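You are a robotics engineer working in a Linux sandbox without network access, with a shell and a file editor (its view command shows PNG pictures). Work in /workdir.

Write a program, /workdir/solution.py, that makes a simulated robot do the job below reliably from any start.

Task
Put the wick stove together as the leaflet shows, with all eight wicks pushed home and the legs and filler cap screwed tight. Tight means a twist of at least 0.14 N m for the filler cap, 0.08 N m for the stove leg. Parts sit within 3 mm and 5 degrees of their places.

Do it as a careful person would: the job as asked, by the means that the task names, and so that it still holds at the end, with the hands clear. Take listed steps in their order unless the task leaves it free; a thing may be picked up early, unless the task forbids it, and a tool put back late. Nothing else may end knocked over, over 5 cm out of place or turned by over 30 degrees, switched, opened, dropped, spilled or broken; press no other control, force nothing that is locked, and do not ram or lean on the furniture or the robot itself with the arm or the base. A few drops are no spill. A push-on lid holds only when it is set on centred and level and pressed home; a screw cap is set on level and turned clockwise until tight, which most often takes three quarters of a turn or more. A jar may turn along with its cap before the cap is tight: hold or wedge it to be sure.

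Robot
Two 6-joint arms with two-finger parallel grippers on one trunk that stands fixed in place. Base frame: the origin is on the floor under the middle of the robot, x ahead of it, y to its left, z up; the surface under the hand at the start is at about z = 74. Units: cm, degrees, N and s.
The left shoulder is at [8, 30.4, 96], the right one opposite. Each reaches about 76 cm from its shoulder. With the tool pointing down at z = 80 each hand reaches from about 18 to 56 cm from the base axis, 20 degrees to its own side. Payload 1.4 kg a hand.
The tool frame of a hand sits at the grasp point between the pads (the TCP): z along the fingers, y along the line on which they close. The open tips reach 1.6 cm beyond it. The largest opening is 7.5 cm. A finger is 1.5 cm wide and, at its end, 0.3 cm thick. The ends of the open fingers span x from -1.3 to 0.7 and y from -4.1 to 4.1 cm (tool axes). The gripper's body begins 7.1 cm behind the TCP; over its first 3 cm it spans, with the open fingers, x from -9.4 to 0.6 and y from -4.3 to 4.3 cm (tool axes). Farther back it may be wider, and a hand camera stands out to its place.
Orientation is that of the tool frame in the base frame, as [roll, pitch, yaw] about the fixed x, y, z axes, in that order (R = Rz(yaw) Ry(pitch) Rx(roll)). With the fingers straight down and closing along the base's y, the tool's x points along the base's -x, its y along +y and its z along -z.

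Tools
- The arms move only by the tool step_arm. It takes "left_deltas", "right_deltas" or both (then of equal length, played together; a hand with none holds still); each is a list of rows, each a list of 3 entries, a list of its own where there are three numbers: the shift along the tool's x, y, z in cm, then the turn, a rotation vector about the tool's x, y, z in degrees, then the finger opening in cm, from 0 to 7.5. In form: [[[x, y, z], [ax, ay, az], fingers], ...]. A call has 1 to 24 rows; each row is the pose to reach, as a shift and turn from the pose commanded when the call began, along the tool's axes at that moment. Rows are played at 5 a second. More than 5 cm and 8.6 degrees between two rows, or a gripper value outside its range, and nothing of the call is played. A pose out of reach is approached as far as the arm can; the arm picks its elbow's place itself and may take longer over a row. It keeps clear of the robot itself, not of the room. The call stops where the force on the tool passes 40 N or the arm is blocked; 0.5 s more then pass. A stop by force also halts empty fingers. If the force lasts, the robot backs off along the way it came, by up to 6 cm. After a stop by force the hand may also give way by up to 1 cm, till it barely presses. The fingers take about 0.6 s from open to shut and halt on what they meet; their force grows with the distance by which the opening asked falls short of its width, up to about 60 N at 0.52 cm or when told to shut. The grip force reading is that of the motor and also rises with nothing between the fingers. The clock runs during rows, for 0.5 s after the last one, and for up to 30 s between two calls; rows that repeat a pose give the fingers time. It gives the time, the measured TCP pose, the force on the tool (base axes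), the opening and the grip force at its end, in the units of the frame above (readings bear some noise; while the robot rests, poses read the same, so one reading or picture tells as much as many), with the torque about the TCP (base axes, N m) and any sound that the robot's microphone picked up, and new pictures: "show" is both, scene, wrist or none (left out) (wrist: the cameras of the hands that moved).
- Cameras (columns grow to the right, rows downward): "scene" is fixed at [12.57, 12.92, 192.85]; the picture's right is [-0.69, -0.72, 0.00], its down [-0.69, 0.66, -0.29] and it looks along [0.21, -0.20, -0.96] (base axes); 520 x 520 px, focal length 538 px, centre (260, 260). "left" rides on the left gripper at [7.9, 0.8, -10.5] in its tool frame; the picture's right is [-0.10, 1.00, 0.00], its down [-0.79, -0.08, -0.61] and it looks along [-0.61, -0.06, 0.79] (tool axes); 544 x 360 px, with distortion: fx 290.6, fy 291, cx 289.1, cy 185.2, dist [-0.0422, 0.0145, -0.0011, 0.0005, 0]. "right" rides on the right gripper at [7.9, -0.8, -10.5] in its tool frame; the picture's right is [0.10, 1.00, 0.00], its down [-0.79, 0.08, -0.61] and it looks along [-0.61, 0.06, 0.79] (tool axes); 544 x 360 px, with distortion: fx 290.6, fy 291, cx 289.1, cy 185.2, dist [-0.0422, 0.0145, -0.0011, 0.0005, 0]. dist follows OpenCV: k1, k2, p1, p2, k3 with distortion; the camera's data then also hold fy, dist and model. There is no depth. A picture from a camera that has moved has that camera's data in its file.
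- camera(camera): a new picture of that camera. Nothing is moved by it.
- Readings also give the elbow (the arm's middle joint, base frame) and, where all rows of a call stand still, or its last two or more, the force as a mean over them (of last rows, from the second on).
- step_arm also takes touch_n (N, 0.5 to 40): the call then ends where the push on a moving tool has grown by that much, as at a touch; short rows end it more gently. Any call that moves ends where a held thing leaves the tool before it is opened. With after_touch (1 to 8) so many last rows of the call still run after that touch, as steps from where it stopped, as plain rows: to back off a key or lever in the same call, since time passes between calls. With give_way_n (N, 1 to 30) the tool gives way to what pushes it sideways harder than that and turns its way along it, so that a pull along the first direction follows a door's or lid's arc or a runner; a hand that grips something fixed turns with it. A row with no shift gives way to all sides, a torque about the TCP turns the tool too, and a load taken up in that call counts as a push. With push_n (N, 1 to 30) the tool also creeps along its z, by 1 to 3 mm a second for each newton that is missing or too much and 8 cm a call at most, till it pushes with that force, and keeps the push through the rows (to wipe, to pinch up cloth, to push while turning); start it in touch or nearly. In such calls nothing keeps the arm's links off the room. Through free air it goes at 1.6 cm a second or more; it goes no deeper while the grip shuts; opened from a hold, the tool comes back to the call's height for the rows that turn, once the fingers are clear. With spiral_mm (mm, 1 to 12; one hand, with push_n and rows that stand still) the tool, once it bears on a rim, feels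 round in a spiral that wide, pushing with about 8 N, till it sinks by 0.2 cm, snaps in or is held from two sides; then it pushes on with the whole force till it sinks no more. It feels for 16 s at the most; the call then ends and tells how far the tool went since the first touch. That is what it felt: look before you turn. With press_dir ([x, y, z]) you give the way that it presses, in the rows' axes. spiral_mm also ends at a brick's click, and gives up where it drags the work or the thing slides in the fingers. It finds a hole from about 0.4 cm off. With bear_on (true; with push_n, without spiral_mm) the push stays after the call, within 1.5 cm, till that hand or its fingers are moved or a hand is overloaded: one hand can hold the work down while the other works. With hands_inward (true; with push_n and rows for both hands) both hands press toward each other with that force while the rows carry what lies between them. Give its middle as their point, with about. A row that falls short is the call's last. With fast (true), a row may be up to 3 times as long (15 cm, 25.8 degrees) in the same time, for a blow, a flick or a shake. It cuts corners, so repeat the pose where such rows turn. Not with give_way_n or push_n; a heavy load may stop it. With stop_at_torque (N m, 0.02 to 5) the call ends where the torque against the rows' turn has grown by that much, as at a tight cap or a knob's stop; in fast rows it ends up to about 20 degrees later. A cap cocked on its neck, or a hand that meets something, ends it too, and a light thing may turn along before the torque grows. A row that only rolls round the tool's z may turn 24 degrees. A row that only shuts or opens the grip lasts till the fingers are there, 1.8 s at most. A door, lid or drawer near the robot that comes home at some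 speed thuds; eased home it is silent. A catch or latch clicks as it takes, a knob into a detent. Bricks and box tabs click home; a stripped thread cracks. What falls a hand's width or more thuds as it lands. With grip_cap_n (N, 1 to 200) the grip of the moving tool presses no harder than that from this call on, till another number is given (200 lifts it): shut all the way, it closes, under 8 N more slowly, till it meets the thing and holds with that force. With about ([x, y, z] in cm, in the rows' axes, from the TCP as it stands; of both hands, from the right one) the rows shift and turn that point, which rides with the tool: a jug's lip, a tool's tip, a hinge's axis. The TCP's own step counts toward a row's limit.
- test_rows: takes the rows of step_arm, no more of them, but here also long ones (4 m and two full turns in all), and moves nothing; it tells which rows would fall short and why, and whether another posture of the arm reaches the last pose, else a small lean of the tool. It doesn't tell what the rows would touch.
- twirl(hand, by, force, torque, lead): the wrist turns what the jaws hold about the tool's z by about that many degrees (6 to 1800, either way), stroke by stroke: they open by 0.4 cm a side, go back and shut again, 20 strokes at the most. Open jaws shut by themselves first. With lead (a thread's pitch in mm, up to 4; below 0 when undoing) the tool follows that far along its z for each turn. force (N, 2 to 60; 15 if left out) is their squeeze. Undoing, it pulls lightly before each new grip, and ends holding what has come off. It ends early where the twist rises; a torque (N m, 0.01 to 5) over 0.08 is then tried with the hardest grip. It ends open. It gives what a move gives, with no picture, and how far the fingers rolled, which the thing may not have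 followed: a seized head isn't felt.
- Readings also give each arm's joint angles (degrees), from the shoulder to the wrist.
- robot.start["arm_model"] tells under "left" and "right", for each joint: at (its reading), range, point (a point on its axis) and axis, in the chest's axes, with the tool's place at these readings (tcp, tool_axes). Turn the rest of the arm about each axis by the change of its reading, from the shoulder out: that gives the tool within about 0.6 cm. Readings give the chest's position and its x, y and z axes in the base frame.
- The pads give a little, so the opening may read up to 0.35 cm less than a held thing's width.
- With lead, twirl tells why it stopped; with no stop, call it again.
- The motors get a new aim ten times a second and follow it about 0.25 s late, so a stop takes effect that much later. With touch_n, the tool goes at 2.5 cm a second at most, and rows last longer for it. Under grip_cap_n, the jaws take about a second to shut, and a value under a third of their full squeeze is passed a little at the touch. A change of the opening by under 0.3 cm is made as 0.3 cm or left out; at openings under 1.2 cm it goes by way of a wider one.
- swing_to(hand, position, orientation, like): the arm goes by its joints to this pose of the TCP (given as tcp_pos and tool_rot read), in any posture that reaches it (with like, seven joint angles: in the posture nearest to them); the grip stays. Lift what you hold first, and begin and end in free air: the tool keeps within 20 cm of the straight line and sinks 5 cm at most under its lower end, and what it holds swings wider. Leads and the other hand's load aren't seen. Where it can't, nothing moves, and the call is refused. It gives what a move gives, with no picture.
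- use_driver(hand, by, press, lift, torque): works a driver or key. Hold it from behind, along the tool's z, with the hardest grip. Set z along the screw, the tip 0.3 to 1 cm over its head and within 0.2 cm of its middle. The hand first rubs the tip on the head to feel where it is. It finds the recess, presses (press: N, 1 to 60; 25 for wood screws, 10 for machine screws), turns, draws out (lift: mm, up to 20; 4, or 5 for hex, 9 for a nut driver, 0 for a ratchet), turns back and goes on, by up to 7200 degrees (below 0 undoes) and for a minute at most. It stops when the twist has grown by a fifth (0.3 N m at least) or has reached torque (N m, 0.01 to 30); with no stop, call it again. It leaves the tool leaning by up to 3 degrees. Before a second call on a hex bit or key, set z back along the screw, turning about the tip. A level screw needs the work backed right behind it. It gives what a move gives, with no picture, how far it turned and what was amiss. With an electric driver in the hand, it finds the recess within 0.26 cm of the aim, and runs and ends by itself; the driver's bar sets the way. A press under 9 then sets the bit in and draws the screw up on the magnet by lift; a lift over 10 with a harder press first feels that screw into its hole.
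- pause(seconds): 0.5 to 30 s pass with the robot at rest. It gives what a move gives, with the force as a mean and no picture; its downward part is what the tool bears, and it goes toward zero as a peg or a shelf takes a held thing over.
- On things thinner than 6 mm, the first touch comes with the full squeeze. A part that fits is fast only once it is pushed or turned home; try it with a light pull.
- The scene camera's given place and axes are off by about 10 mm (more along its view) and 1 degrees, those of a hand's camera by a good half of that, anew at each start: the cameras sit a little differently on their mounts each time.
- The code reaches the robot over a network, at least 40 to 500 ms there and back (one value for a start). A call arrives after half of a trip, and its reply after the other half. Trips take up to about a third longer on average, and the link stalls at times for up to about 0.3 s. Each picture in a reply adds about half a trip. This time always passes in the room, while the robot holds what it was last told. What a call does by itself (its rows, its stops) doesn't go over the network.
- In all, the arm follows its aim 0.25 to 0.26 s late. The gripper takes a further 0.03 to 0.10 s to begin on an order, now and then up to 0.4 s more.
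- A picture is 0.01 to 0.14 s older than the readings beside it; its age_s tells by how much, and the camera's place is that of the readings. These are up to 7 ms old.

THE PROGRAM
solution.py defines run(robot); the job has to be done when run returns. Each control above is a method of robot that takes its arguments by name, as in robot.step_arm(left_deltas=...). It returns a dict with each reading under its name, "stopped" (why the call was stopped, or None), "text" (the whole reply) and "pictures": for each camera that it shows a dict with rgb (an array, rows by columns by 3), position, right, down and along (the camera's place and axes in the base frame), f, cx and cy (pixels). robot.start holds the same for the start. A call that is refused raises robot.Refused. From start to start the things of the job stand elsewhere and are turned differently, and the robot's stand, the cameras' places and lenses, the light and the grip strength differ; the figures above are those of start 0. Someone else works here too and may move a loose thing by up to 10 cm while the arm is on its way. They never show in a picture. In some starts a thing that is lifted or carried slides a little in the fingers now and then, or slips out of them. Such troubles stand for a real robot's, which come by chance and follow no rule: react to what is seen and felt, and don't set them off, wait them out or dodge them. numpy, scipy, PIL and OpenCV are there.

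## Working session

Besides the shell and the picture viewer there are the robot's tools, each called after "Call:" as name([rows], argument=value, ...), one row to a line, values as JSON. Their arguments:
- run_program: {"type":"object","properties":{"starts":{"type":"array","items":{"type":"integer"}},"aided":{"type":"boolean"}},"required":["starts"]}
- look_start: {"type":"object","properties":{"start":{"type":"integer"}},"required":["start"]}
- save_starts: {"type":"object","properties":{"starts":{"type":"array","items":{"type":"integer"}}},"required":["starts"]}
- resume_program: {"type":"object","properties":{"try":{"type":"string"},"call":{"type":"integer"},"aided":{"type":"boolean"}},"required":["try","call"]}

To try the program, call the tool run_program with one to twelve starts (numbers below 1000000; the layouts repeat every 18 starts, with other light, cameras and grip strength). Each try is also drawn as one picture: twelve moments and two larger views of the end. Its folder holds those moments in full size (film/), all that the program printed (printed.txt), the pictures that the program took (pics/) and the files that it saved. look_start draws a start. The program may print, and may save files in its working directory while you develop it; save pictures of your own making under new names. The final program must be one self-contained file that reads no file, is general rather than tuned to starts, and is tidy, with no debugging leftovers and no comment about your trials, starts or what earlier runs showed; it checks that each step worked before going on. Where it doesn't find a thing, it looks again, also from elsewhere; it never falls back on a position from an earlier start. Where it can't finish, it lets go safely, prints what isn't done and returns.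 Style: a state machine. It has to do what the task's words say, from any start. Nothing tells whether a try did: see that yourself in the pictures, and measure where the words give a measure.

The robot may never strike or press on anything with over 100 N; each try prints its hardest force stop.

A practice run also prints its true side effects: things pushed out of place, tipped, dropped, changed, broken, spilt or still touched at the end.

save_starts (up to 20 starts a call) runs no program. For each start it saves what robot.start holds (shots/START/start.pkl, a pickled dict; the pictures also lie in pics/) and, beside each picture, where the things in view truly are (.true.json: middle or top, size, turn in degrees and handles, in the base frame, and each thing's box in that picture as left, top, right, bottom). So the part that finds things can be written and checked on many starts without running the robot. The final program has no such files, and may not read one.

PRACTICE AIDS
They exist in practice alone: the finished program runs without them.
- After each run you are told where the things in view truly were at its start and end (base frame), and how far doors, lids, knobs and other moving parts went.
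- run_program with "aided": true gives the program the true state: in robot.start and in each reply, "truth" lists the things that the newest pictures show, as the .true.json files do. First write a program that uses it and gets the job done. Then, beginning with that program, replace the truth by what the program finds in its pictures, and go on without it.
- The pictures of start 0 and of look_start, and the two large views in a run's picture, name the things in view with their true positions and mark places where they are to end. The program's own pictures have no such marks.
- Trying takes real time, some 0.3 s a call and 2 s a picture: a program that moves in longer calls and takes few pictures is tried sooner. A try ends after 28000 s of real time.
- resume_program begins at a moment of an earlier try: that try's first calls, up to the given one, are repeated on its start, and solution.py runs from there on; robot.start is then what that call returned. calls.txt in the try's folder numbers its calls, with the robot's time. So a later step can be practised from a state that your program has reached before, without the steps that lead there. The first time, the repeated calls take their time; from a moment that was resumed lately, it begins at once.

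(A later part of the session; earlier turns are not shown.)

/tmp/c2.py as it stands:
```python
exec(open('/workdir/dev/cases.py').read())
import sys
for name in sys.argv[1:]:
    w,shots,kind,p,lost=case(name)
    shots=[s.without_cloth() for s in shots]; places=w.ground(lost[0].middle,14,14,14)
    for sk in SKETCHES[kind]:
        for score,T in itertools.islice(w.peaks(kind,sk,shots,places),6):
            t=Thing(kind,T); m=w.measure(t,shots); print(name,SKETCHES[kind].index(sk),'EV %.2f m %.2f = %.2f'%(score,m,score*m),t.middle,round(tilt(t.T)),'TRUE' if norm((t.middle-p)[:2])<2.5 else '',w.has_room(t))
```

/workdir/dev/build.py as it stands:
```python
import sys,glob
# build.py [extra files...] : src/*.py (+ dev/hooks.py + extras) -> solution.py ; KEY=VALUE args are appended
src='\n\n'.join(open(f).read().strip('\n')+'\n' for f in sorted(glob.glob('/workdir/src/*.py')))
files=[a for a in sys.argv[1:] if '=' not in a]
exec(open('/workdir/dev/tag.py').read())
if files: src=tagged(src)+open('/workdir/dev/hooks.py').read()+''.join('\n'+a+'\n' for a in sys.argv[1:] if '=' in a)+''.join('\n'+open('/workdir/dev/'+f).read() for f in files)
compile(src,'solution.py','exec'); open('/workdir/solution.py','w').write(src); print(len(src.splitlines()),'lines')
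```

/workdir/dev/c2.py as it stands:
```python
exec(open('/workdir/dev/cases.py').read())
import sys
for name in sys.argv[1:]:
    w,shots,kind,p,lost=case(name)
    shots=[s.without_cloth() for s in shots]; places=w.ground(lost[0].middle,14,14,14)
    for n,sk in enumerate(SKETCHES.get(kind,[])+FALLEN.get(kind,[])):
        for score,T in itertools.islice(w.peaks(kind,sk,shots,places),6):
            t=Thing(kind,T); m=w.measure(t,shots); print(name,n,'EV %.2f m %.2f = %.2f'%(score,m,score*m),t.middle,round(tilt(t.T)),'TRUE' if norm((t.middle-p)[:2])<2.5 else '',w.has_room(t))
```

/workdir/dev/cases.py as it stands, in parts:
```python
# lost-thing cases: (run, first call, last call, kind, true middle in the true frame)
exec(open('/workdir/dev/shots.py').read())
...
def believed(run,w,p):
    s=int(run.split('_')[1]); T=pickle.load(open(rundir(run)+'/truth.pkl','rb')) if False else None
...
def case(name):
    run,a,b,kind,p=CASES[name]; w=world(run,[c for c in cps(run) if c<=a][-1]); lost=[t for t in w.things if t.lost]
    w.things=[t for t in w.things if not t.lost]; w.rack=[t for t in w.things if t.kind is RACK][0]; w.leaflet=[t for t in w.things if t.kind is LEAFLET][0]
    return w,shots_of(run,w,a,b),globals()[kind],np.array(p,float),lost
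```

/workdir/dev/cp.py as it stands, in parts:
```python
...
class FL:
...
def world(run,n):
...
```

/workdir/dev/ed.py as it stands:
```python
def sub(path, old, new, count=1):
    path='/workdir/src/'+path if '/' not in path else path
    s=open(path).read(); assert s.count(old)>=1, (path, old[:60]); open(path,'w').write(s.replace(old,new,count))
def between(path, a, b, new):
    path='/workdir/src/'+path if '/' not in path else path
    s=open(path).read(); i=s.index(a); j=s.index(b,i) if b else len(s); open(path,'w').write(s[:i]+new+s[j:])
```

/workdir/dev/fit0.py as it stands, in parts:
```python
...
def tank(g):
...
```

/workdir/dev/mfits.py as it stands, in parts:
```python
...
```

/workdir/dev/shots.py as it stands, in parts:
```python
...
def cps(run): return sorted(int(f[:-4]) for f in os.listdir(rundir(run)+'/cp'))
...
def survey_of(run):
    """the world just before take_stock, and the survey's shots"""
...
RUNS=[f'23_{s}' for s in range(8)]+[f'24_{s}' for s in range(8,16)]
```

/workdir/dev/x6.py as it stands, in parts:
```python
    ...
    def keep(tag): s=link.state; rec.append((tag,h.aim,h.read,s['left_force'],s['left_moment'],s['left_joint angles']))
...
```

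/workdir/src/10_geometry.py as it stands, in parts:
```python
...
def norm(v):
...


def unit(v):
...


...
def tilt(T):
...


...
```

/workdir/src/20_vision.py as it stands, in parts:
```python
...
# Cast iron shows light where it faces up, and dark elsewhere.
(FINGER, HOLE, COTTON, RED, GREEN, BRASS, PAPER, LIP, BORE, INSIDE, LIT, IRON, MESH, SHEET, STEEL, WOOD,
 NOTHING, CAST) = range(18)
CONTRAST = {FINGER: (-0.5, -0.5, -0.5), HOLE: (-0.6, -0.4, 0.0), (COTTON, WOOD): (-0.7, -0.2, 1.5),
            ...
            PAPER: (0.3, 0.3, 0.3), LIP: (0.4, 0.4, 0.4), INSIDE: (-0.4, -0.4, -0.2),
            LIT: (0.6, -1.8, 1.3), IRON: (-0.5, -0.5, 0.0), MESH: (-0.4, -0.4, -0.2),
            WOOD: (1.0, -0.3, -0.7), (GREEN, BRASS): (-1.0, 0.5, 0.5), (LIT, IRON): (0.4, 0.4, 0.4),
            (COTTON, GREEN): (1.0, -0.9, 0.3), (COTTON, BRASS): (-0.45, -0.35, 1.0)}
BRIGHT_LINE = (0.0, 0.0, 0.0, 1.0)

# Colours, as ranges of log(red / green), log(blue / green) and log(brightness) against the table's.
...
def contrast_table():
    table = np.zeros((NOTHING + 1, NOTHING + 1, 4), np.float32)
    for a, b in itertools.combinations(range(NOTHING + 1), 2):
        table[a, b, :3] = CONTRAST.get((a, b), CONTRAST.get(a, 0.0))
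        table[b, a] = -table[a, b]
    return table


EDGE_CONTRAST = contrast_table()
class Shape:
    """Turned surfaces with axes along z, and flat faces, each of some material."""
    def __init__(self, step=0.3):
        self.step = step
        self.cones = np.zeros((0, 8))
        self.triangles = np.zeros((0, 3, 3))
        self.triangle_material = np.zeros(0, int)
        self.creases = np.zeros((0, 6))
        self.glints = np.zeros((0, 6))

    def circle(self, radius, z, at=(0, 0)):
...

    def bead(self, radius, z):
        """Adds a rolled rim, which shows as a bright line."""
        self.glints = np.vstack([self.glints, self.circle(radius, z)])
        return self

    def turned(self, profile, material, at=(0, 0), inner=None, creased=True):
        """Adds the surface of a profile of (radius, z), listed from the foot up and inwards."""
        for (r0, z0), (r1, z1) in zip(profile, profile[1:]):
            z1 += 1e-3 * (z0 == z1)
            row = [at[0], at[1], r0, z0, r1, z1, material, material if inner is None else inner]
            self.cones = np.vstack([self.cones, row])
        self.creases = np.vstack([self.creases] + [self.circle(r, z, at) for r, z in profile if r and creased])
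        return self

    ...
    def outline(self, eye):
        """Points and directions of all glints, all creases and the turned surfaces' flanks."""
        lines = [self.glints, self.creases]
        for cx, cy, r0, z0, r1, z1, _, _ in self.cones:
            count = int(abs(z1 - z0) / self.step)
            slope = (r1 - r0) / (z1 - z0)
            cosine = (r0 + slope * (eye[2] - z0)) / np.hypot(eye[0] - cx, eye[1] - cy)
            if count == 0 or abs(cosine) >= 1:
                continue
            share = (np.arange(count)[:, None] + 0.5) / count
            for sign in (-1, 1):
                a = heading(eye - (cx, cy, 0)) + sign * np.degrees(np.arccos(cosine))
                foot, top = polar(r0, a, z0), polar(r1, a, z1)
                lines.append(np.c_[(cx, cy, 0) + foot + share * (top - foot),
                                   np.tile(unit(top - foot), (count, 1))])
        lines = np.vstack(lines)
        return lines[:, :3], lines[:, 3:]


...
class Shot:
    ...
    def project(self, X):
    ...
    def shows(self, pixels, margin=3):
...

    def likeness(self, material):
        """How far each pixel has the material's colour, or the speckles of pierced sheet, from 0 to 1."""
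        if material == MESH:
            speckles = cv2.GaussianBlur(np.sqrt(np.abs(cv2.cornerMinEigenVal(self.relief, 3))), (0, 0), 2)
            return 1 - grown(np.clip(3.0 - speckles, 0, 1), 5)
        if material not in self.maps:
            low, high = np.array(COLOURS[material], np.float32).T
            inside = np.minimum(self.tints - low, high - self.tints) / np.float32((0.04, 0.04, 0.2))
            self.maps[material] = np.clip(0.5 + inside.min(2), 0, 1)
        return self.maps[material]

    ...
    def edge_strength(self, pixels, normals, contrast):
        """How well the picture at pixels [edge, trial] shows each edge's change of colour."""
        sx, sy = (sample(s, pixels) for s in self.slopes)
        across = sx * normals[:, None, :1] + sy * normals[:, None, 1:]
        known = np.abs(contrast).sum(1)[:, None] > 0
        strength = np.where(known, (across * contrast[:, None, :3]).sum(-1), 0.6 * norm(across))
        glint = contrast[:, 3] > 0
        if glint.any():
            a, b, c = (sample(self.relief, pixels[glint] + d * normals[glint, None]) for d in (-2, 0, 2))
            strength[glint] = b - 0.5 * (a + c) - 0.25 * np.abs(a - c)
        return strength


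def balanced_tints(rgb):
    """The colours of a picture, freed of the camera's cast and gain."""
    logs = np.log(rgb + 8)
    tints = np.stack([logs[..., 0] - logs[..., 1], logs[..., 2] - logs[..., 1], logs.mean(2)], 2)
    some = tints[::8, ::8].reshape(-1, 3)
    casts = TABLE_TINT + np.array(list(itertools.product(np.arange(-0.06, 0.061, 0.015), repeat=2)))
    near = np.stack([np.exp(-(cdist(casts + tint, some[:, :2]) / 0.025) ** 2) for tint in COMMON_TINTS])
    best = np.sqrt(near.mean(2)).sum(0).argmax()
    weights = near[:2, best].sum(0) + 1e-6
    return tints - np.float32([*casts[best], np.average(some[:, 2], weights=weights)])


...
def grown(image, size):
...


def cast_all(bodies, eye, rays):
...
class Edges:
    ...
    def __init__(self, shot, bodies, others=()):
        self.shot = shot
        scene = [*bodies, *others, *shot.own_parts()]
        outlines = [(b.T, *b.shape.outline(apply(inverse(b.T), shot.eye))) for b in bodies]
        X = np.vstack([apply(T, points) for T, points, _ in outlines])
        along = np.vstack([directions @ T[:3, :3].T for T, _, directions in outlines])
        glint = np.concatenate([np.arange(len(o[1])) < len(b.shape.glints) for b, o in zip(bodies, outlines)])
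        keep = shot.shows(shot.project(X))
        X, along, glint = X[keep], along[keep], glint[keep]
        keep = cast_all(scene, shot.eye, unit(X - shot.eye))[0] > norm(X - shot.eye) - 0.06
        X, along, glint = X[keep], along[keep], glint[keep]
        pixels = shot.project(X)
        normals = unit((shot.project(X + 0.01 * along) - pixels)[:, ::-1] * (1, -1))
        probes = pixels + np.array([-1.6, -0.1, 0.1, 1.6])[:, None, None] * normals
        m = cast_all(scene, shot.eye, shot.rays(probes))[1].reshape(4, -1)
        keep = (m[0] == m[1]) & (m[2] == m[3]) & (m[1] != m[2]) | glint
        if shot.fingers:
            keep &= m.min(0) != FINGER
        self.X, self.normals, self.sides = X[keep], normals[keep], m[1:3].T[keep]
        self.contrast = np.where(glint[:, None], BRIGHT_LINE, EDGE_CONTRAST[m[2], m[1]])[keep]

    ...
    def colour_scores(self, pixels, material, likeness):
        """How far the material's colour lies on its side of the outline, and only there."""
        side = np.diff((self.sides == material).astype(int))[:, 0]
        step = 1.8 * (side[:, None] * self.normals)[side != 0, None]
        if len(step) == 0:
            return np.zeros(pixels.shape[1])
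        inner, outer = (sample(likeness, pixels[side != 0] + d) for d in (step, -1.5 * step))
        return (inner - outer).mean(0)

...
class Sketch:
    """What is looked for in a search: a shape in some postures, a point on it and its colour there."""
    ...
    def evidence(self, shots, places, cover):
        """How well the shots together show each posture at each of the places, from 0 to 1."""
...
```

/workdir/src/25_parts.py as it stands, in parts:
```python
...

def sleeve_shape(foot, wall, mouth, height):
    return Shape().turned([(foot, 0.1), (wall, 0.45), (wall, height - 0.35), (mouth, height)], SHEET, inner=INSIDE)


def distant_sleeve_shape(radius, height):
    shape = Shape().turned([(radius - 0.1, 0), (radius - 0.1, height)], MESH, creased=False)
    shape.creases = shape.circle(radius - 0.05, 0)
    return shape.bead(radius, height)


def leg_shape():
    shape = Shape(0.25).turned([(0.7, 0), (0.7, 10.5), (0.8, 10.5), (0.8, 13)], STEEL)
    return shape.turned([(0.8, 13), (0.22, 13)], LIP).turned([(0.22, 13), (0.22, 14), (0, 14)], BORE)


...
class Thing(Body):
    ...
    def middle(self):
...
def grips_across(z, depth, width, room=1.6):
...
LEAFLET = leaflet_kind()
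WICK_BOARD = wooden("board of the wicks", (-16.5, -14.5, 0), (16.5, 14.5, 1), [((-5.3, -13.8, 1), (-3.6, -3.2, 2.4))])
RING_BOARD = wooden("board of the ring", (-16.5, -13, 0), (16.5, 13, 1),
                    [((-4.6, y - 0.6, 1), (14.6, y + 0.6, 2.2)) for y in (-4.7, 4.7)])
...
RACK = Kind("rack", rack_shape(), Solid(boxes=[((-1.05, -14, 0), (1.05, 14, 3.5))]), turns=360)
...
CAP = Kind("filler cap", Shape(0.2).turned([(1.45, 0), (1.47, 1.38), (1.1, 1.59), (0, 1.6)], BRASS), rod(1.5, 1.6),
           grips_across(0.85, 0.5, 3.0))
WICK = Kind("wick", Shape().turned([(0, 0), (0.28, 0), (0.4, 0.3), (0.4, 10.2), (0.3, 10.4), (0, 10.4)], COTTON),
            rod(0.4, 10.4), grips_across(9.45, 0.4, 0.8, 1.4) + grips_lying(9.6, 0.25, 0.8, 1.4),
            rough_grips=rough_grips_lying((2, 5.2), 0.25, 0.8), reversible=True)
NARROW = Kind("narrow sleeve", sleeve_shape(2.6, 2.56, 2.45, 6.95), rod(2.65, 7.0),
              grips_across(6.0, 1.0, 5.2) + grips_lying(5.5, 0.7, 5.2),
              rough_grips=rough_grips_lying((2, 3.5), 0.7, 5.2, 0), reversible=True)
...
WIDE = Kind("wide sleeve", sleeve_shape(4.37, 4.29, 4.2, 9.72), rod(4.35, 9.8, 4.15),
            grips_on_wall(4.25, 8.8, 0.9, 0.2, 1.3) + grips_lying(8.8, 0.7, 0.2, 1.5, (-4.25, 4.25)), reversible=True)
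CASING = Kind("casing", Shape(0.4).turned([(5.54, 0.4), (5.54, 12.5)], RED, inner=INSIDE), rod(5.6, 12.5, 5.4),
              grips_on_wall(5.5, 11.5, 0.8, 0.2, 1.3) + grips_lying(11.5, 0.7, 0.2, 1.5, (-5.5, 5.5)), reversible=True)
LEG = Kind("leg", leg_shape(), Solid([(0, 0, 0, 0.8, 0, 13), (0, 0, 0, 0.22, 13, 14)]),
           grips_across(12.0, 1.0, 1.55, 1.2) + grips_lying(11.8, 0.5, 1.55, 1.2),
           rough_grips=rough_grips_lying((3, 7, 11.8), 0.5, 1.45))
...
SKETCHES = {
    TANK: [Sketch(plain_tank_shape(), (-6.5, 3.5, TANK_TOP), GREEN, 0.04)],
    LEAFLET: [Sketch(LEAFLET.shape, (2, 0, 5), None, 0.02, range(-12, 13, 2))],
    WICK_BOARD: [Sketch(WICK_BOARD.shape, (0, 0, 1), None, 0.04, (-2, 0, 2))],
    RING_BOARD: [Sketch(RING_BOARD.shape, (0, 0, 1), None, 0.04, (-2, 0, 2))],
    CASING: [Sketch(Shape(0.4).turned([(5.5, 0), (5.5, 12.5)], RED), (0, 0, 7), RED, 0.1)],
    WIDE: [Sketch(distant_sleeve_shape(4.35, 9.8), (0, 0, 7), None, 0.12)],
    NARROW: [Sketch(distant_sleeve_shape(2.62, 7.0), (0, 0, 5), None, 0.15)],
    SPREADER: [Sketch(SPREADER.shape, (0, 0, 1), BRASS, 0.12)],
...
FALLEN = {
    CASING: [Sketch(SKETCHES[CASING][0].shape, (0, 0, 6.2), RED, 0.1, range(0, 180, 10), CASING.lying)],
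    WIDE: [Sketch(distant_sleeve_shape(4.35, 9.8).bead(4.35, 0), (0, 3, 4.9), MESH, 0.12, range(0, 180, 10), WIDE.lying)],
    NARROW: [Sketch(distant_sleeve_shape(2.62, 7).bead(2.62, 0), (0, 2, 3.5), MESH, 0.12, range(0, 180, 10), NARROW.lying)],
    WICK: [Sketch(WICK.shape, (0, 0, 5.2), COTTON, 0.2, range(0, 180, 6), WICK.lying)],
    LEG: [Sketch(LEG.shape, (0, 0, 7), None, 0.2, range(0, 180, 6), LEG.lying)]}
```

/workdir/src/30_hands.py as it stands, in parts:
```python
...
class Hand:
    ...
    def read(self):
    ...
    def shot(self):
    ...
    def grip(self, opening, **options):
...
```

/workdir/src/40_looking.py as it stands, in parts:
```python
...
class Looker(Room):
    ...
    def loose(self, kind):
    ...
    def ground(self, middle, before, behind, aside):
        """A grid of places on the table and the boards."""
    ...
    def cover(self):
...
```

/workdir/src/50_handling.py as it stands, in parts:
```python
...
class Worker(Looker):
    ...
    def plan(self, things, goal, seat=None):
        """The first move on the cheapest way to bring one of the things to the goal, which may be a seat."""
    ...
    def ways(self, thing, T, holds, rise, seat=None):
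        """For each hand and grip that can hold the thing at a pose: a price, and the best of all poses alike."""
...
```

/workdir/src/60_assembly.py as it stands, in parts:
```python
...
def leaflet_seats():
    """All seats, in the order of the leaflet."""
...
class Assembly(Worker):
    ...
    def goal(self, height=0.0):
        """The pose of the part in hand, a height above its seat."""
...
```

View /tmp/a.png

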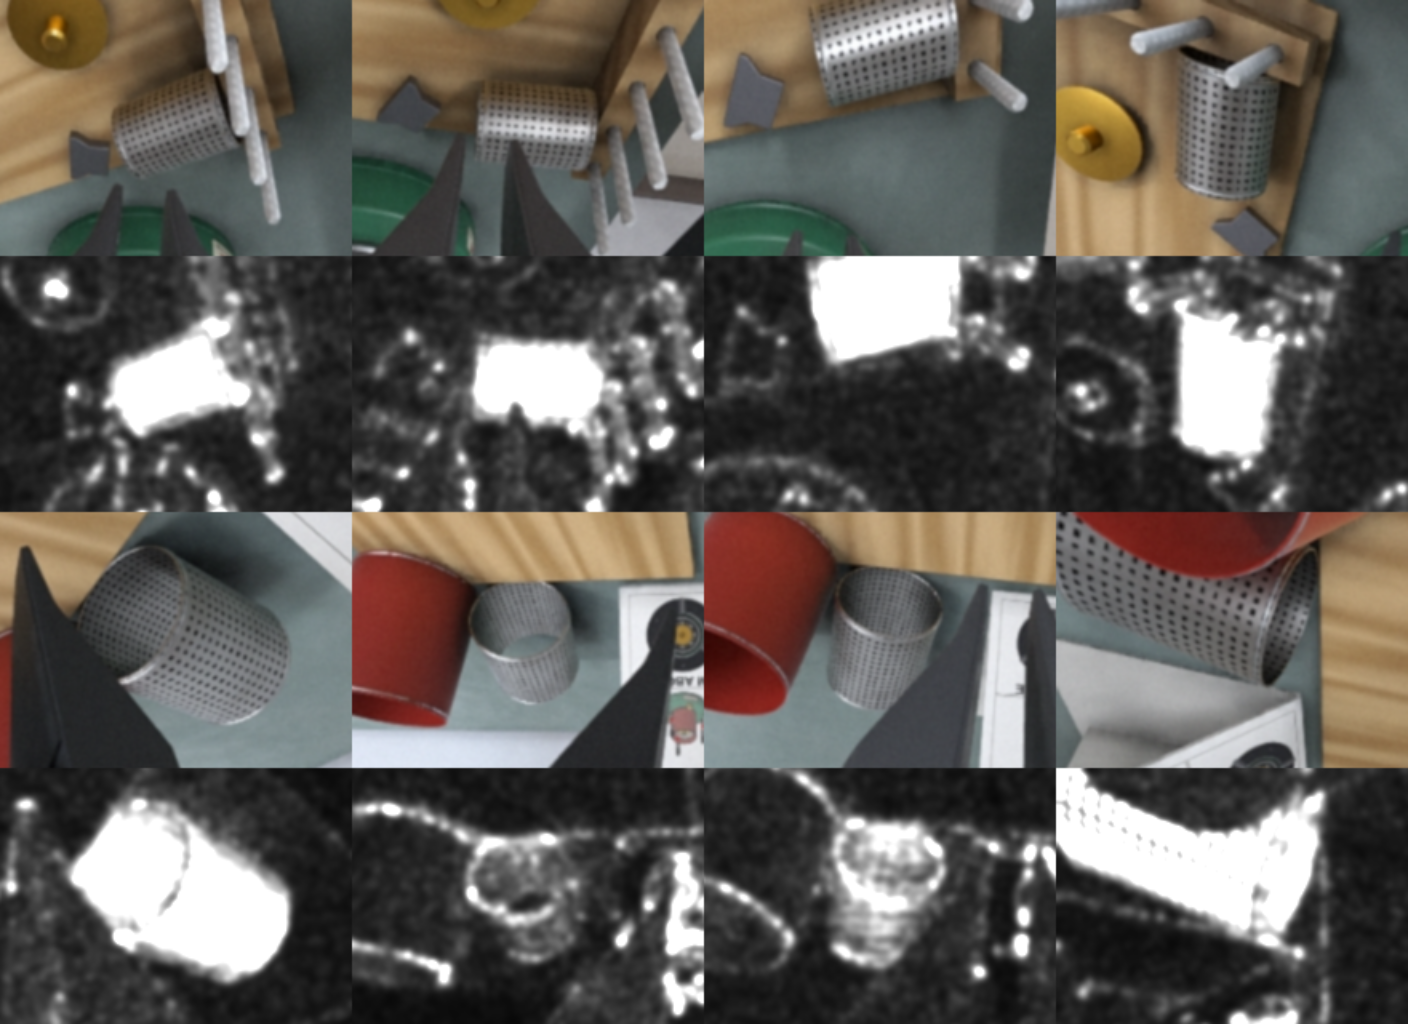

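```bash
cd /workdir && cat > /tmp/e.py <<'E'
exec(open('/workdir/dev/ed.py').read())
sub('20_vision.py',"if material == MESH:","if material == SHEET:")
sub('20_vision.py',"return 1 - grown(np.clip(3.0 - speckles, 0, 1), 5)","return np.clip(speckles - 1.5, 0, 1)")
sub('20_vision.py',"step = 1.8 * (side","step = (5.0 if material == SHEET else 1.8) * (side")
between('25_parts.py',"    CASING: [Sketch(SKETCHES[CASING]","    WICK: [Sketch(WICK.shape",'''    CASING: [Sketch(barrel(5.5, 12.5, RED), (0, 0, 6.2), RED, 0.1, range(0, 180, 10), CASING.lying)],
    WIDE: [Sketch(barrel(4.3, 9.8, SHEET), (0, 2, 4.9), SHEET, 0.15, range(0, 180, 10), WIDE.lying)],
    NARROW: [Sketch(barrel(2.6, 7.0, SHEET), (0, 1, 3.5), SHEET, 0.15, range(0, 180, 10), NARROW.lying)],
''')
sub('25_parts.py',"Shape(0.4).turned([(5.5, 0), (5.5, 12.5)], RED)","barrel(5.5, 12.5, RED)")
sub('25_parts.py',"def sleeve_shape(","""def barrel(radius, height, material):
    return Shape(0.4).turned([(radius, 0), (radius, height)], material)


def sleeve_shape(""")
E
python3 /tmp/e.py; python3 dev/build.py; sed -i "s/ 'n4':/ 'n3':('29_3',588,594,'NARROW',(38.4,-22.2,77.6)),'n4':/" dev/cases.py; sed -i 's/round(tilt(t.T)),/round(tilt(t.T)),round(heading(T[:3,2])),round(heading(t.T[:3,2])),/' dev/c2.py; python3 dev/c2.py n6 n4 n3 w4 | awk '$2==1 || ++n[$1]<3'
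```

```text
2503 lines
n6 0 EV 0.18 m 0.31 = 0.06 [52.89 -1.29 77.49] 0 0 -116  True
n6 0 EV 0.16 m 0.21 = 0.03 [ 56.16 -13.21  78.49] 0 0 114  True
n6 1 EV 0.70 m 0.69 = 0.48 [55.81 -1.93 76.6 ] 89 60 64 TRUE True
n6 1 EV 0.43 m 0.42 = 0.18 [57.03 -3.74 76.65] 90 -20 -14 TRUE True
n6 1 EV 0.40 m 0.41 = 0.17 [53.32 -2.56 76.66] 90 -30 -26 TRUE True
n6 1 EV 0.39 m 0.46 = 0.18 [54.62 -4.4  76.62] 90 60 64 TRUE True
n6 1 EV 0.37 m 0.33 = 0.12 [57.61 -2.18 76.65] 90 40 35 TRUE True
n6 1 EV 0.36 m 0.46 = 0.17 [57.16  0.98 76.66] 90 70 66  TrueTraceback (most recent call last):
  File "/workdir/dev/c2.py", line 5, in <module>
    shots=[s.without_cloth() for s in shots]; places=w.ground(lost[0].middle,14,14,14)
                                                              ~~~~^^^
IndexError: list index out of range
```

```bash
cd /workdir && sed -i 's/lost=\[t for t in w.things if t.lost\]/lost=[t for t in w.things if t.lost] or w.loose(globals()[kind])[:1]; lost[0].lost=True/' dev/cases.py; python3 dev/c2.py n4 n3 w4 | awk '++n[$1 $2]<4'; python3 - <<'E'
exec(open('/workdir/dev/cases.py').read())
w,shots,kind,p,lost=case('n4')
print([(t.kind.name,t.middle.round()) for t in w.things if norm(t.middle-p)<9])
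E
```

```text
n4 0 EV 0.39 m 0.23 = 0.09 [ 18.54 -15.92  77.5 ] 0 0 65  True
n4 0 EV 0.34 m 0.15 = 0.05 [ 23.37 -12.46  77.5 ] 0 0 -162  True
n4 0 EV 0.29 m 0.19 = 0.05 [21.81 -5.09 77.49] 0 0 68  True
n4 1 EV 0.71 m 0.70 = 0.50 [30.17 -6.15 77.62] 89 0 4 TRUE True
n4 1 EV 0.41 m 0.62 = 0.26 [27.53 -6.29 77.61] 90 0 2  True
n4 1 EV 0.39 m 0.36 = 0.14 [30.84 -7.69 77.64] 90 50 50 TRUE True
n3 0 EV 0.29 m 0.13 = 0.04 [ 55.83 -24.21  78.5 ] 0 0 20  True
n3 0 EV 0.27 m 0.32 = 0.09 [ 38.36 -19.11  78.51] 0 0 139  True
n3 0 EV 0.23 m 0.15 = 0.03 [31.84 -5.13 77.51] 0 0 142  True
n3 1 EV 0.70 m 0.63 = 0.44 [ 38.37 -22.65  77.6 ] 90 -90 -91 TRUE True
n3 1 EV 0.49 m 0.53 = 0.26 [ 38.36 -20.32  77.66] 90 -90 -89 TRUE True
n3 1 EV 0.48 m 0.32 = 0.15 [ 38.19 -25.58  77.66] 90 -90 -94  True
w4 0 EV 0.16 m 0.21 = 0.03 [ 58.12 -12.95  78.9 ] 0 0 173  True
w4 0 EV 0.13 m 0.09 = 0.01 [ 43.15 -18.88  79.9 ] 0 0 -135  True
w4 0 EV 0.13 m 0.21 = 0.03 [ 64.25 -13.77  78.9 ] 0 0 168  True
w4 1 EV 0.62 m 0.56 = 0.35 [ 61.5  -18.45  78.33] 89 -10 -13 TRUE True
w4 1 EV 0.36 m 0.29 = 0.10 [ 59.29 -14.5   78.32] 90 -90 -90  True
w4 1 EV 0.35 m 0.37 = 0.13 [ 59.47 -20.28  78.35] 90 -90 -90  True
[('wick', array([25., -4., 80.])), ('wick', array([25., -8., 80.])), ('wick', array([ 25., -11.,  80.])), ('pan rest', array([37., -4., 77.]))]
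```

```bash
cd /workdir && cat > /tmp/s.py <<'E'
exec(open('/workdir/dev/shots.py').read())
NEW={WIDE:Sketch(barrel(4.3,9.8,SHEET),(0,0,6),SHEET,0.15),NARROW:Sketch(barrel(2.6,7,SHEET),(0,0,4.5),SHEET,0.15)}
for run in (RUNS+['28_16','28_17'])[int(sys.argv[1])::2]:
    w0=world(run,cps(run)[0]); w,shots=survey_of(run); w.things=[w.tank]+[t for t in w0.things if t.kind in (RING_BOARD,WICK_BOARD,LEAFLET,RACK,WICK,LEG,CASING)]; w.boards=w0.boards
    places=w.ground(w.tank.place,30,26,56); out=run
    for kind in (WIDE,NARROW):
        true=w0.loose(kind)[0]; d=norm((places-true.place)[...,:2])
        for sk in (SKETCHES[kind][0],NEW[kind]):
            E=sk.evidence(shots,places,w.cover())[0]; out+='  %.2f/%.2f d%.1f'%(E[d<1.5].max(),E[d>4].max(),d.ravel()[E.argmax()])
        w.things.append(true); out+=' |'
    print(out,flush=True)
E
(timeout 570 python3 /tmp/s.py 1 > /tmp/o1 2>&1 &); timeout 570 python3 /tmp/s.py 0; sleep 5; cat /tmp/o1
```

```text
23_0  0.45/0.21 d0.2  0.72/0.30 d0.4 |  0.66/0.25 d0.1  0.68/0.22 d0.1 |
23_2  0.42/0.22 d0.4  0.70/0.28 d0.1 |  0.41/0.32 d0.0  0.51/0.27 d0.4 |
23_4  0.48/0.25 d0.3  0.76/0.30 d0.4 |  0.64/0.36 d0.1  0.67/0.28 d0.2 |
23_6  0.50/0.25 d0.2  0.67/0.28 d0.2 |  0.60/0.23 d0.1  0.78/0.33 d0.2 |
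24_8  0.04/0.37 d41.7  0.15/0.48 d41.4 |  0.64/0.26 d0.3  0.66/0.41 d0.3 |
24_10  0.44/0.22 d0.3  0.64/0.31 d0.1 |  0.41/0.31 d0.1  0.45/0.25 d0.1 |
24_12  0.45/0.17 d0.3  0.69/0.33 d0.3 |  0.02/0.49 d20.5  0.04/0.65 d20.2 |
24_14  0.48/0.24 d0.1  0.48/0.32 d0.3 |  0.18/0.29 d84.6  0.06/0.45 d84.6 |
28_16  0.42/0.21 d0.0  0.67/0.31 d0.3 |  0.53/0.23 d0.1  0.59/0.27 d0.1 |
23_1  0.52/0.20 d0.1  0.72/0.30 d0.1 |  0.57/0.20 d0.0  0.60/0.27 d0.0 |
23_3  0.49/0.25 d0.2  0.79/0.32 d0.4 |  0.63/0.26 d0.4  0.73/0.25 d0.1 |
23_5  0.58/0.27 d0.0  0.60/0.27 d0.3 |  0.55/0.27 d0.3  0.70/0.28 d0.0 |
23_7  0.56/0.23 d0.3  0.69/0.39 d0.7 |  0.65/0.23 d0.4  0.75/0.27 d0.4 |
24_9  0.43/0.22 d0.4  0.69/0.41 d0.3 |  0.64/0.31 d0.2  0.72/0.29 d0.1 |
24_11  0.05/0.24 d39.1  0.01/0.51 d38.4 |  0.59/0.23 d0.1  0.75/0.44 d0.4 |
24_13  0.11/0.38 d4.1  0.19/0.66 d4.3 |  0.46/0.28 d0.4  0.55/0.30 d0.2 |
24_15  0.41/0.22 d0.5  0.64/0.35 d0.5 |  0.72/0.23 d0.1  0.76/0.30 d0.1 |
28_17  0.51/0.24 d0.2  0.73/0.32 d0.2 |  0.64/0.22 d0.1  0.68/0.32 d0.1 |
```

```bash
cd /workdir && cat > /tmp/e.py <<'E'
exec(open('/workdir/dev/ed.py').read())
f='20_vision.py'
sub(f,"IRON, MESH, SHEET, STEEL, WOOD,\n NOTHING, CAST) = range(18)","IRON, SHEET, STEEL, WOOD,\n NOTHING, CAST) = range(17)")
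sub(f," MESH: (-0.4, -0.4, -0.2),","")
sub(f,"BRIGHT_LINE = (0.0, 0.0, 0.0, 1.0)\n","")
sub(f,"NOTHING + 1, 4), np.float32)","NOTHING + 1, 3), np.float32)")
sub(f,"table[a, b, :3] =","table[a, b] =")
sub(f,"        self.glints = np.zeros((0, 6))\n","")
between(f,"    def bead(","    def turned","")
sub(f,"of all glints, all creases and the","of all creases and of the")
sub(f,"[self.glints, self.creases]","[self.creases]")
between(f,"        strength = np.where(known","def balanced_tints","""        return np.where(known, (across * contrast[:, None]).sum(-1), 0.6 * norm(across))


""")
between(f,"        glint = np.concatenate(","        pixels = shot.project(X)\n","""        keep = shot.shows(shot.project(X))
        keep[keep] = cast_all(scene, shot.eye, unit(X[keep] - shot.eye))[0] > norm(X[keep] - shot.eye) - 0.06
        X, along = X[keep], along[keep]
""")
sub(f," | glint\n","\n")
sub(f,"np.where(glint[:, None], BRIGHT_LINE, EDGE_CONTRAST[m[2], m[1]])[keep]","EDGE_CONTRAST[m[2], m[1]][keep]")
f='25_parts.py'
between(f,"def distant_sleeve_shape","def leg_shape","")
sub(f,"Sketch(distant_sleeve_shape(4.35, 9.8), (0, 0, 7), None, 0.12)","Sketch(barrel(4.3, 9.8, SHEET), (0, 0, 6), SHEET, 0.15)")
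sub(f,"Sketch(distant_sleeve_shape(2.62, 7.0), (0, 0, 5), None, 0.15)","Sketch(barrel(2.6, 7.0, SHEET), (0, 0, 4.5), SHEET, 0.15)")
E
python3 /tmp/e.py; python3 dev/build.py; grep -n "glint\|MESH" src/* dev/{fits,refit,hooks,cp}.py | cut -c1-120; for s in 2 3 10 8; do grep -B8 -m1 "BEARS True" runs/029_start$s/log.txt | grep "fit.* filler" | tr -s ' ' | cut -c1-50 | tr '\n' ';'; echo; done; grep -m4 "EV filler" runs/029_start7/log.txt;  grep -m1 -A3 "pick_up filler" runs/029_start3/log.txt | grep fit
```

```text
2483 lines
 fit68 filler cap [72, 74, 78] a=0.00 n=176 d=0.00; fit69 filler cap [72, 74, 78] a=0.00 n=178 d=0.00; fit70 filler cap [78, 74, 76] a=0.80 n=182 d=0.65; fit71 filler cap [80] a=1.00 n=59 d=-0.12,-0.32,-; fit72 filler cap [82] a=1.00 n=60 d=-0.03,0.00,-0;
 fit67 filler cap [75, 73, 79] a=0.00 n=177 d=0.00; fit68 filler cap [75, 79, 73] a=0.77 n=182 d=0.03; fit69 filler cap [75, 73, 77] a=0.90 n=183 d=2.14; fit70 filler cap [81] a=0.97 n=59 d=-0.50,-0.12,0; fit71 filler cap [83] a=1.00 n=59 d=-0.05,-0.02,0;
 fit59 filler cap [74, 76, 72] a=0.01 n=138 d=-0.3; fit60 filler cap [74, 76, 72] a=0.14 n=146 d=0.33; fit61 filler cap [74, 76, 72] a=0.82 n=164 d=0.30; fit62 filler cap [80] a=1.00 n=58 d=0.13,-0.20,0.; fit63 filler cap [82] a=1.00 n=59 d=0.02,0.15,-0.;
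 fit88 filler cap [85, 87, 89] a=0.00 n=177 d=0.00; fit89 filler cap [85, 87, 89] a=0.00 n=179 d=0.00; fit90 filler cap [91, 89, 85] a=0.76 n=119 d=-0.1; fit91 filler cap [93] a=0.98 n=58 d=0.28,0.01,0.3; fit92 filler cap [95] a=1.00 n=57 d=-0.36,0.03,0.;
   EV filler cap 22 0.63@31,7 0.04@31,4 0.03@43,-31 0.03@32,10 2.4s
   EV filler cap 4 0.00@28,-7 0.00@28,-7 0.00@28,-7 0.00@28,-7 0.5s
   EV filler cap 6 0.00@28,9 0.00@28,9 0.00@28,9 0.00@28,9 1.3s
   EV filler cap 6 0.01@43,-32 0.01@36,-9 0.00@28,-54 0.00@28,-54 0.6s
   fit63 filler cap [58] a=1.00 n=59 d=-0.11,0.07,0.17 r=0.0,0.1,-0.0
```

```bash
cd /workdir && python3 dev/mfits.py 5 3.2 100x100 29_2:71n 29_2:72n 29_3:70n 29_3:71n 29_3:63n 29_10:62n 29_10:63n 29_8:91n 29_8:92n 29_2:71; python3 - <<'E'
import cv2,numpy as np
a=cv2.imread('/tmp/a.png'); import glob
f=sorted(glob.glob('/workdir/runs/029_start7/film/*')); print([x.split('/')[-1] for x in f])
b=cv2.imread('/workdir/runs/029_start7/film.png'); print(b.shape)
b=b[b.shape[0]*5//9:]; b=cv2.resize(b,(a.shape[1],b.shape[0]*a.shape[1]//b.shape[1])); cv2.imwrite('/tmp/a.png',np.vstack([a,b]))
E
```

```text
['00_0s.png', '01_42s.png', '02_87s.png', '03_190s.png', '04_275s.png', '05_387s.png', '06_546s.png', '07_753s.png', '08_981s.png', '09_1215s.png', '10_1424s.png', '11_1610s.png']
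(1000, 1280, 3)
```

View /tmp/a.png

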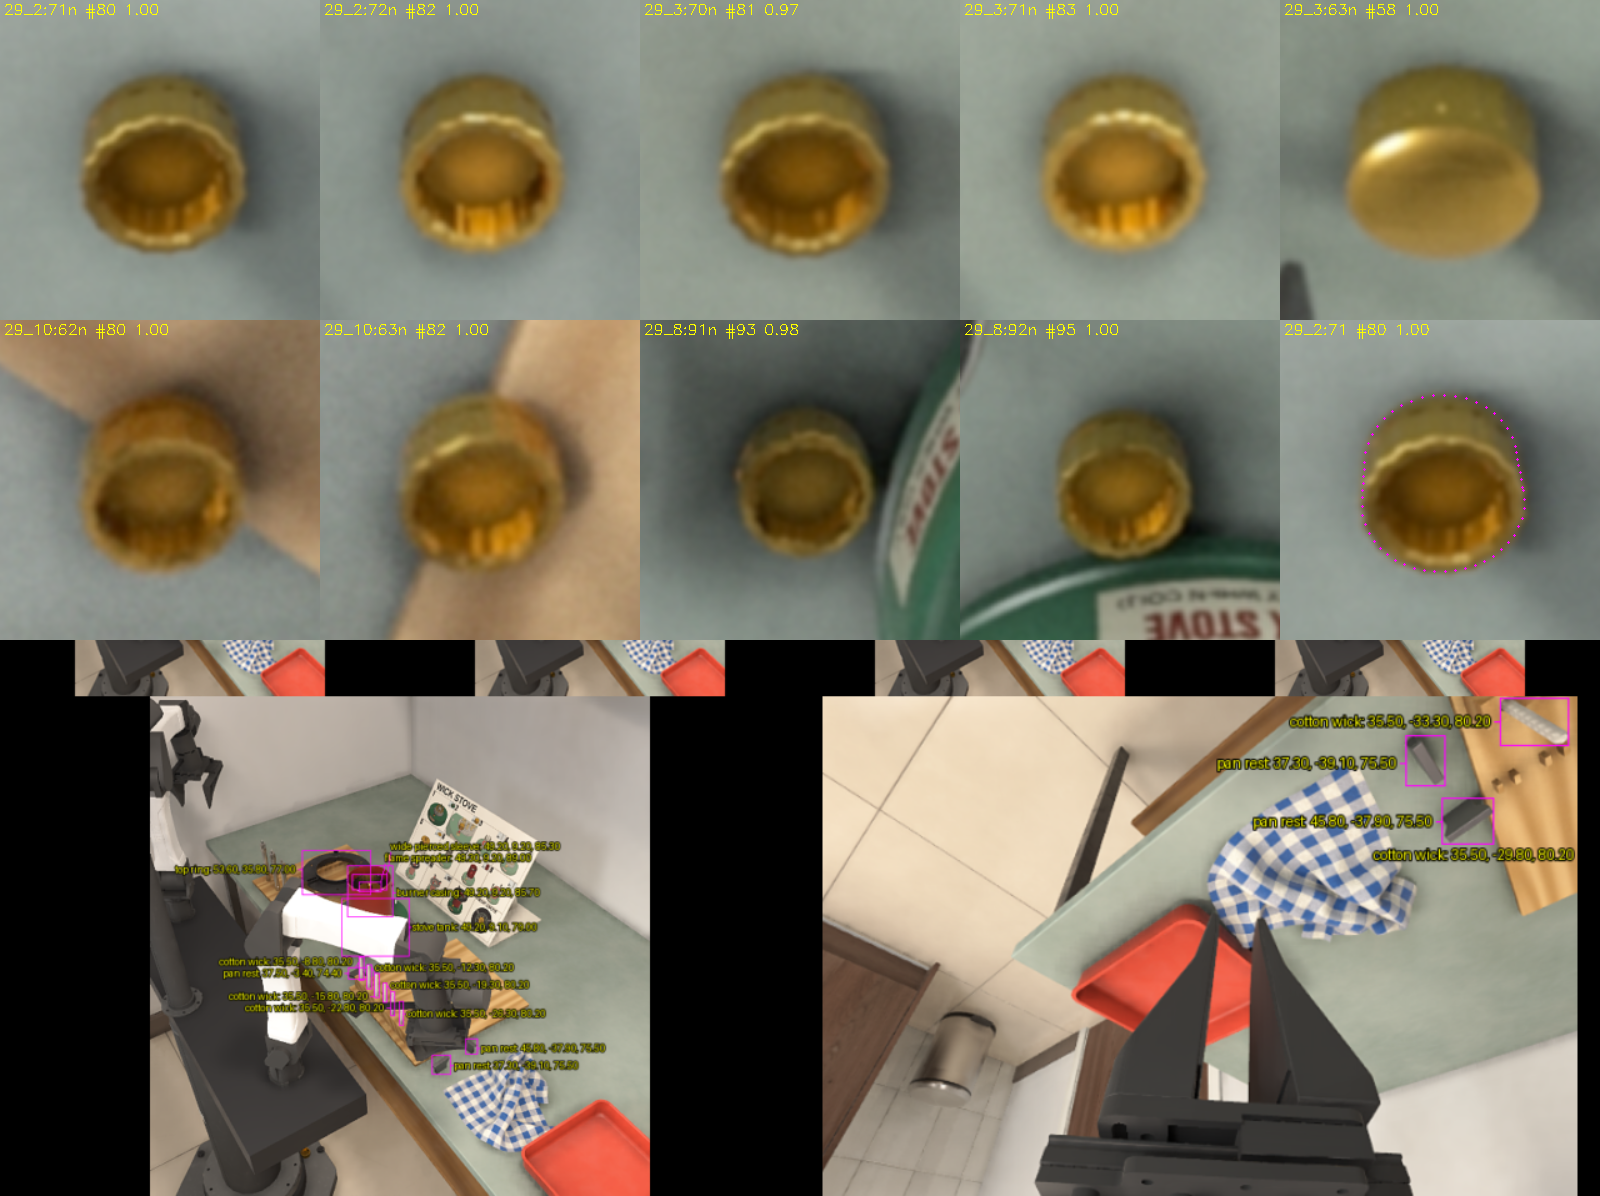

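```bash
cd /workdir && L=runs/028_start11/log.txt; a=$(grep -n "^-- arrange" $L | head -1 | cut -d: -f1); b=$(grep -n "^-- insert filler" $L | head -1 | cut -d: -f1); grep THING $L | grep -E "tank|cap|board"; sed -n "$a,${b}p" $L | grep -E "^--|PLAN|TROUBLE|BEARS|checkp" | cut -c1-130; python3 - <<'E'
exec(open('/workdir/dev/shots.py').read())
for n in cps('28_11')[:3]:
    w=world('28_11',n); t=w.loose(CAP)[0]; print(n,w.tank.place,t.place,tilt(t.T),t.T[:3,2]); holds=list(itertools.product(w.hands,CAP.grips)); seat=leaflet_seats()[0]
    print('  start',[(h.side[0],g.tag,round(v[0])) for (h,g),v in w.ways(t,t.T,holds,3).items()])
    print('  goal',[(h.side[0],g.tag,round(v[0])) for (h,g),v in w.ways(t,w.tank.T@seat.T,holds,seat.entry,seat).items()])
E
```

```text
THING tank [53.93  6.49 79.  ] 0 -2
THING board of the ring [56.11 33.99 75.1 ] 0 -2
THING board of the wicks [ 53.88 -22.77  75.2 ] 0 -2
THING filler cap [46.56 21.21 74.79] 0 0
-- arrange  
== checkpoint 67 0 done real 479s cpu 118s
-- fetch filler cap 
!! TROUBLE no hand can bring the filler cap to its place
-- recover filler cap 
   BEARS True [46.86 20.79 74.54] 0 [([45.0, 21.6, 75.4], 29)]
-- fetch filler cap 
!! TROUBLE no hand can bring the filler cap to its place
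-- recover filler cap (array([ 5.64, 13.71, -5.02]), 29)
   BEARS True [46.31 20.45 75.14] 0 [([45.0, 21.6, 75.4], 29)]
-- fetch filler cap 
   PLAN filler cap [46.31 20.45 74.34] 7s left 0 3.0 21.9 
-- pick_up filler cap 
-- carry filler cap 
-- insert filler cap 
67 [49.08  6.95 74.  ] [46.56 21.21 73.99] 0.06917332205808924 [0. 0. 1.]
  start []
  goal [('l', '-20', 15), ('l', '-10', 11), ('l', '0', 15), ('l', '10', 13), ('l', '20', 4), ('l', '30', 3), ('l', '40', 3), ('l', '50', 7), ('l', '60', 23), ('r', '0', 20), ('r', '10', 17), ('r', '20', 6), ('r', '30', 6), ('r', '40', 6), ('r', '50', 11), ('r', '60', 27)]
82 [49.08  6.95 74.  ] [46.86 20.79 73.74] 0.2555327059192303 [-0.  0.  1.]
  start []
  goal [('l', '-20', 15), ('l', '-10', 11), ('l', '0', 15), ('l', '10', 13), ('l', '20', 4), ('l', '30', 3), ('l', '40', 3), ('l', '50', 7), ('l', '60', 23), ('r', '0', 20), ('r', '10', 17), ('r', '20', 6), ('r', '30', 6), ('r', '40', 6), ('r', '50', 11), ('r', '60', 27)]Traceback (most recent call last):
  File "<stdin>", line 3, in <module>
IndexError: list index out of range
```

```bash
cd /workdir && cat > /tmp/e.py <<'E'
exec(open('/workdir/dev/ed.py').read())
sub('25_parts.py',"grips_across(0.85, 0.5, 3.0))","grips_across(0.85, 0.5, 3.0), rough_grips=grips_across(1.3, 0.2, 3.0, 2.2))")
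E
python3 /tmp/e.py; python3 dev/build.py; python3 - <<'E'
exec(open('/workdir/dev/shots.py').read())
for run,n in (('28_11',67),('28_11',82)):
    w=world(run,n); t=w.loose(CAP)[0]; seat=leaflet_seats()[0]; p=w.plan([t],w.tank.T@seat.T,seat); print(p.hand.side,p.grip.tag,p.price,p.direct,p.goal[:3,3])
E
python3 dev/build.py x4.py; python3 -c "import solution"; rm -rf bak/src_run30; cp -r src bak/src_run30; cat dev/sum.sh
```

```text
2483 lines
left 30 30.18683452074213 False [ 47.11 -13.05  75.  ]
left 30 33.3609171395015 False [ 47.11 -13.05  75.  ]
2632 lines
#!/bin/bash
# sum.sh run(3 digits) [starts] : one line per seat
r=$1; shift; S="$@"; [ -z "$S" ] && S=$(ls -d /workdir/runs/${r}_start* | sed 's/.*start//' | sort -n)
for s in $S; do echo "=== $s"; python3 - /workdir/runs/${r}_start$s/log.txt "${ONLY:-}" <<'PY'
import sys,re
out=[];t='0';t0=0
for l in open(sys.argv[1]):
    l=re.sub(r'\s+',' ',l.replace('array','').strip()); m=re.match(r'#\d+ t(\d+)',l)
    if m:
        t=int(m[1])
        if 'spiral' in l: out.append('spiral')
    elif l.startswith('PLAN'): m=re.match(r'PLAN (.*?) \[(.*?)\] (\d+)s (.)\S+ (\S+) (\S+) (\S+)(.*)',l); out.append(f"{m[1].split()[0]}({','.join('%.0f'%float(x) for x in m[2].split()[:2])}) {m[4]}{m[5]}"+(' via '+m[8] if m[8].strip() else ''))
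    elif l.startswith('INSPECT'): out.append('I'+l[8:].replace('[ ','['))
    elif l.startswith('PECK'): out[-1:]=[out[-1]+'p'] if out and set(out[-1])=={'p'} else out[-1:]+['p']
    elif l.startswith('VANTAGE'): out.append('V')
    elif l.startswith('PUSHED'): out.append('L'+l[7:])
    elif l.startswith('SCREWED'): out.append(l[8:]+'d')
    elif l.startswith('TRUE (('): out.append('T'+re.sub(r'[()\[\] ]','',l[4:]))
    elif l.startswith('!! TROUBLE'): out.append('!'+l[11:].replace('the ','')+'@'+str(t))
    elif l.startswith(('Traceback','real')) or 'Error' in l: out.append(l[:80])
    elif l.startswith('== check'):
        s=' '.join(out)
        if not sys.argv[2] or '!' in s or 'spiral' in s or 'via' in s: print(f"#{l.split()[2]} {t-t0}s",s[:700])
        out=[];t0=t
print('end t',t,' '.join(out)[:900])
PY
done
```

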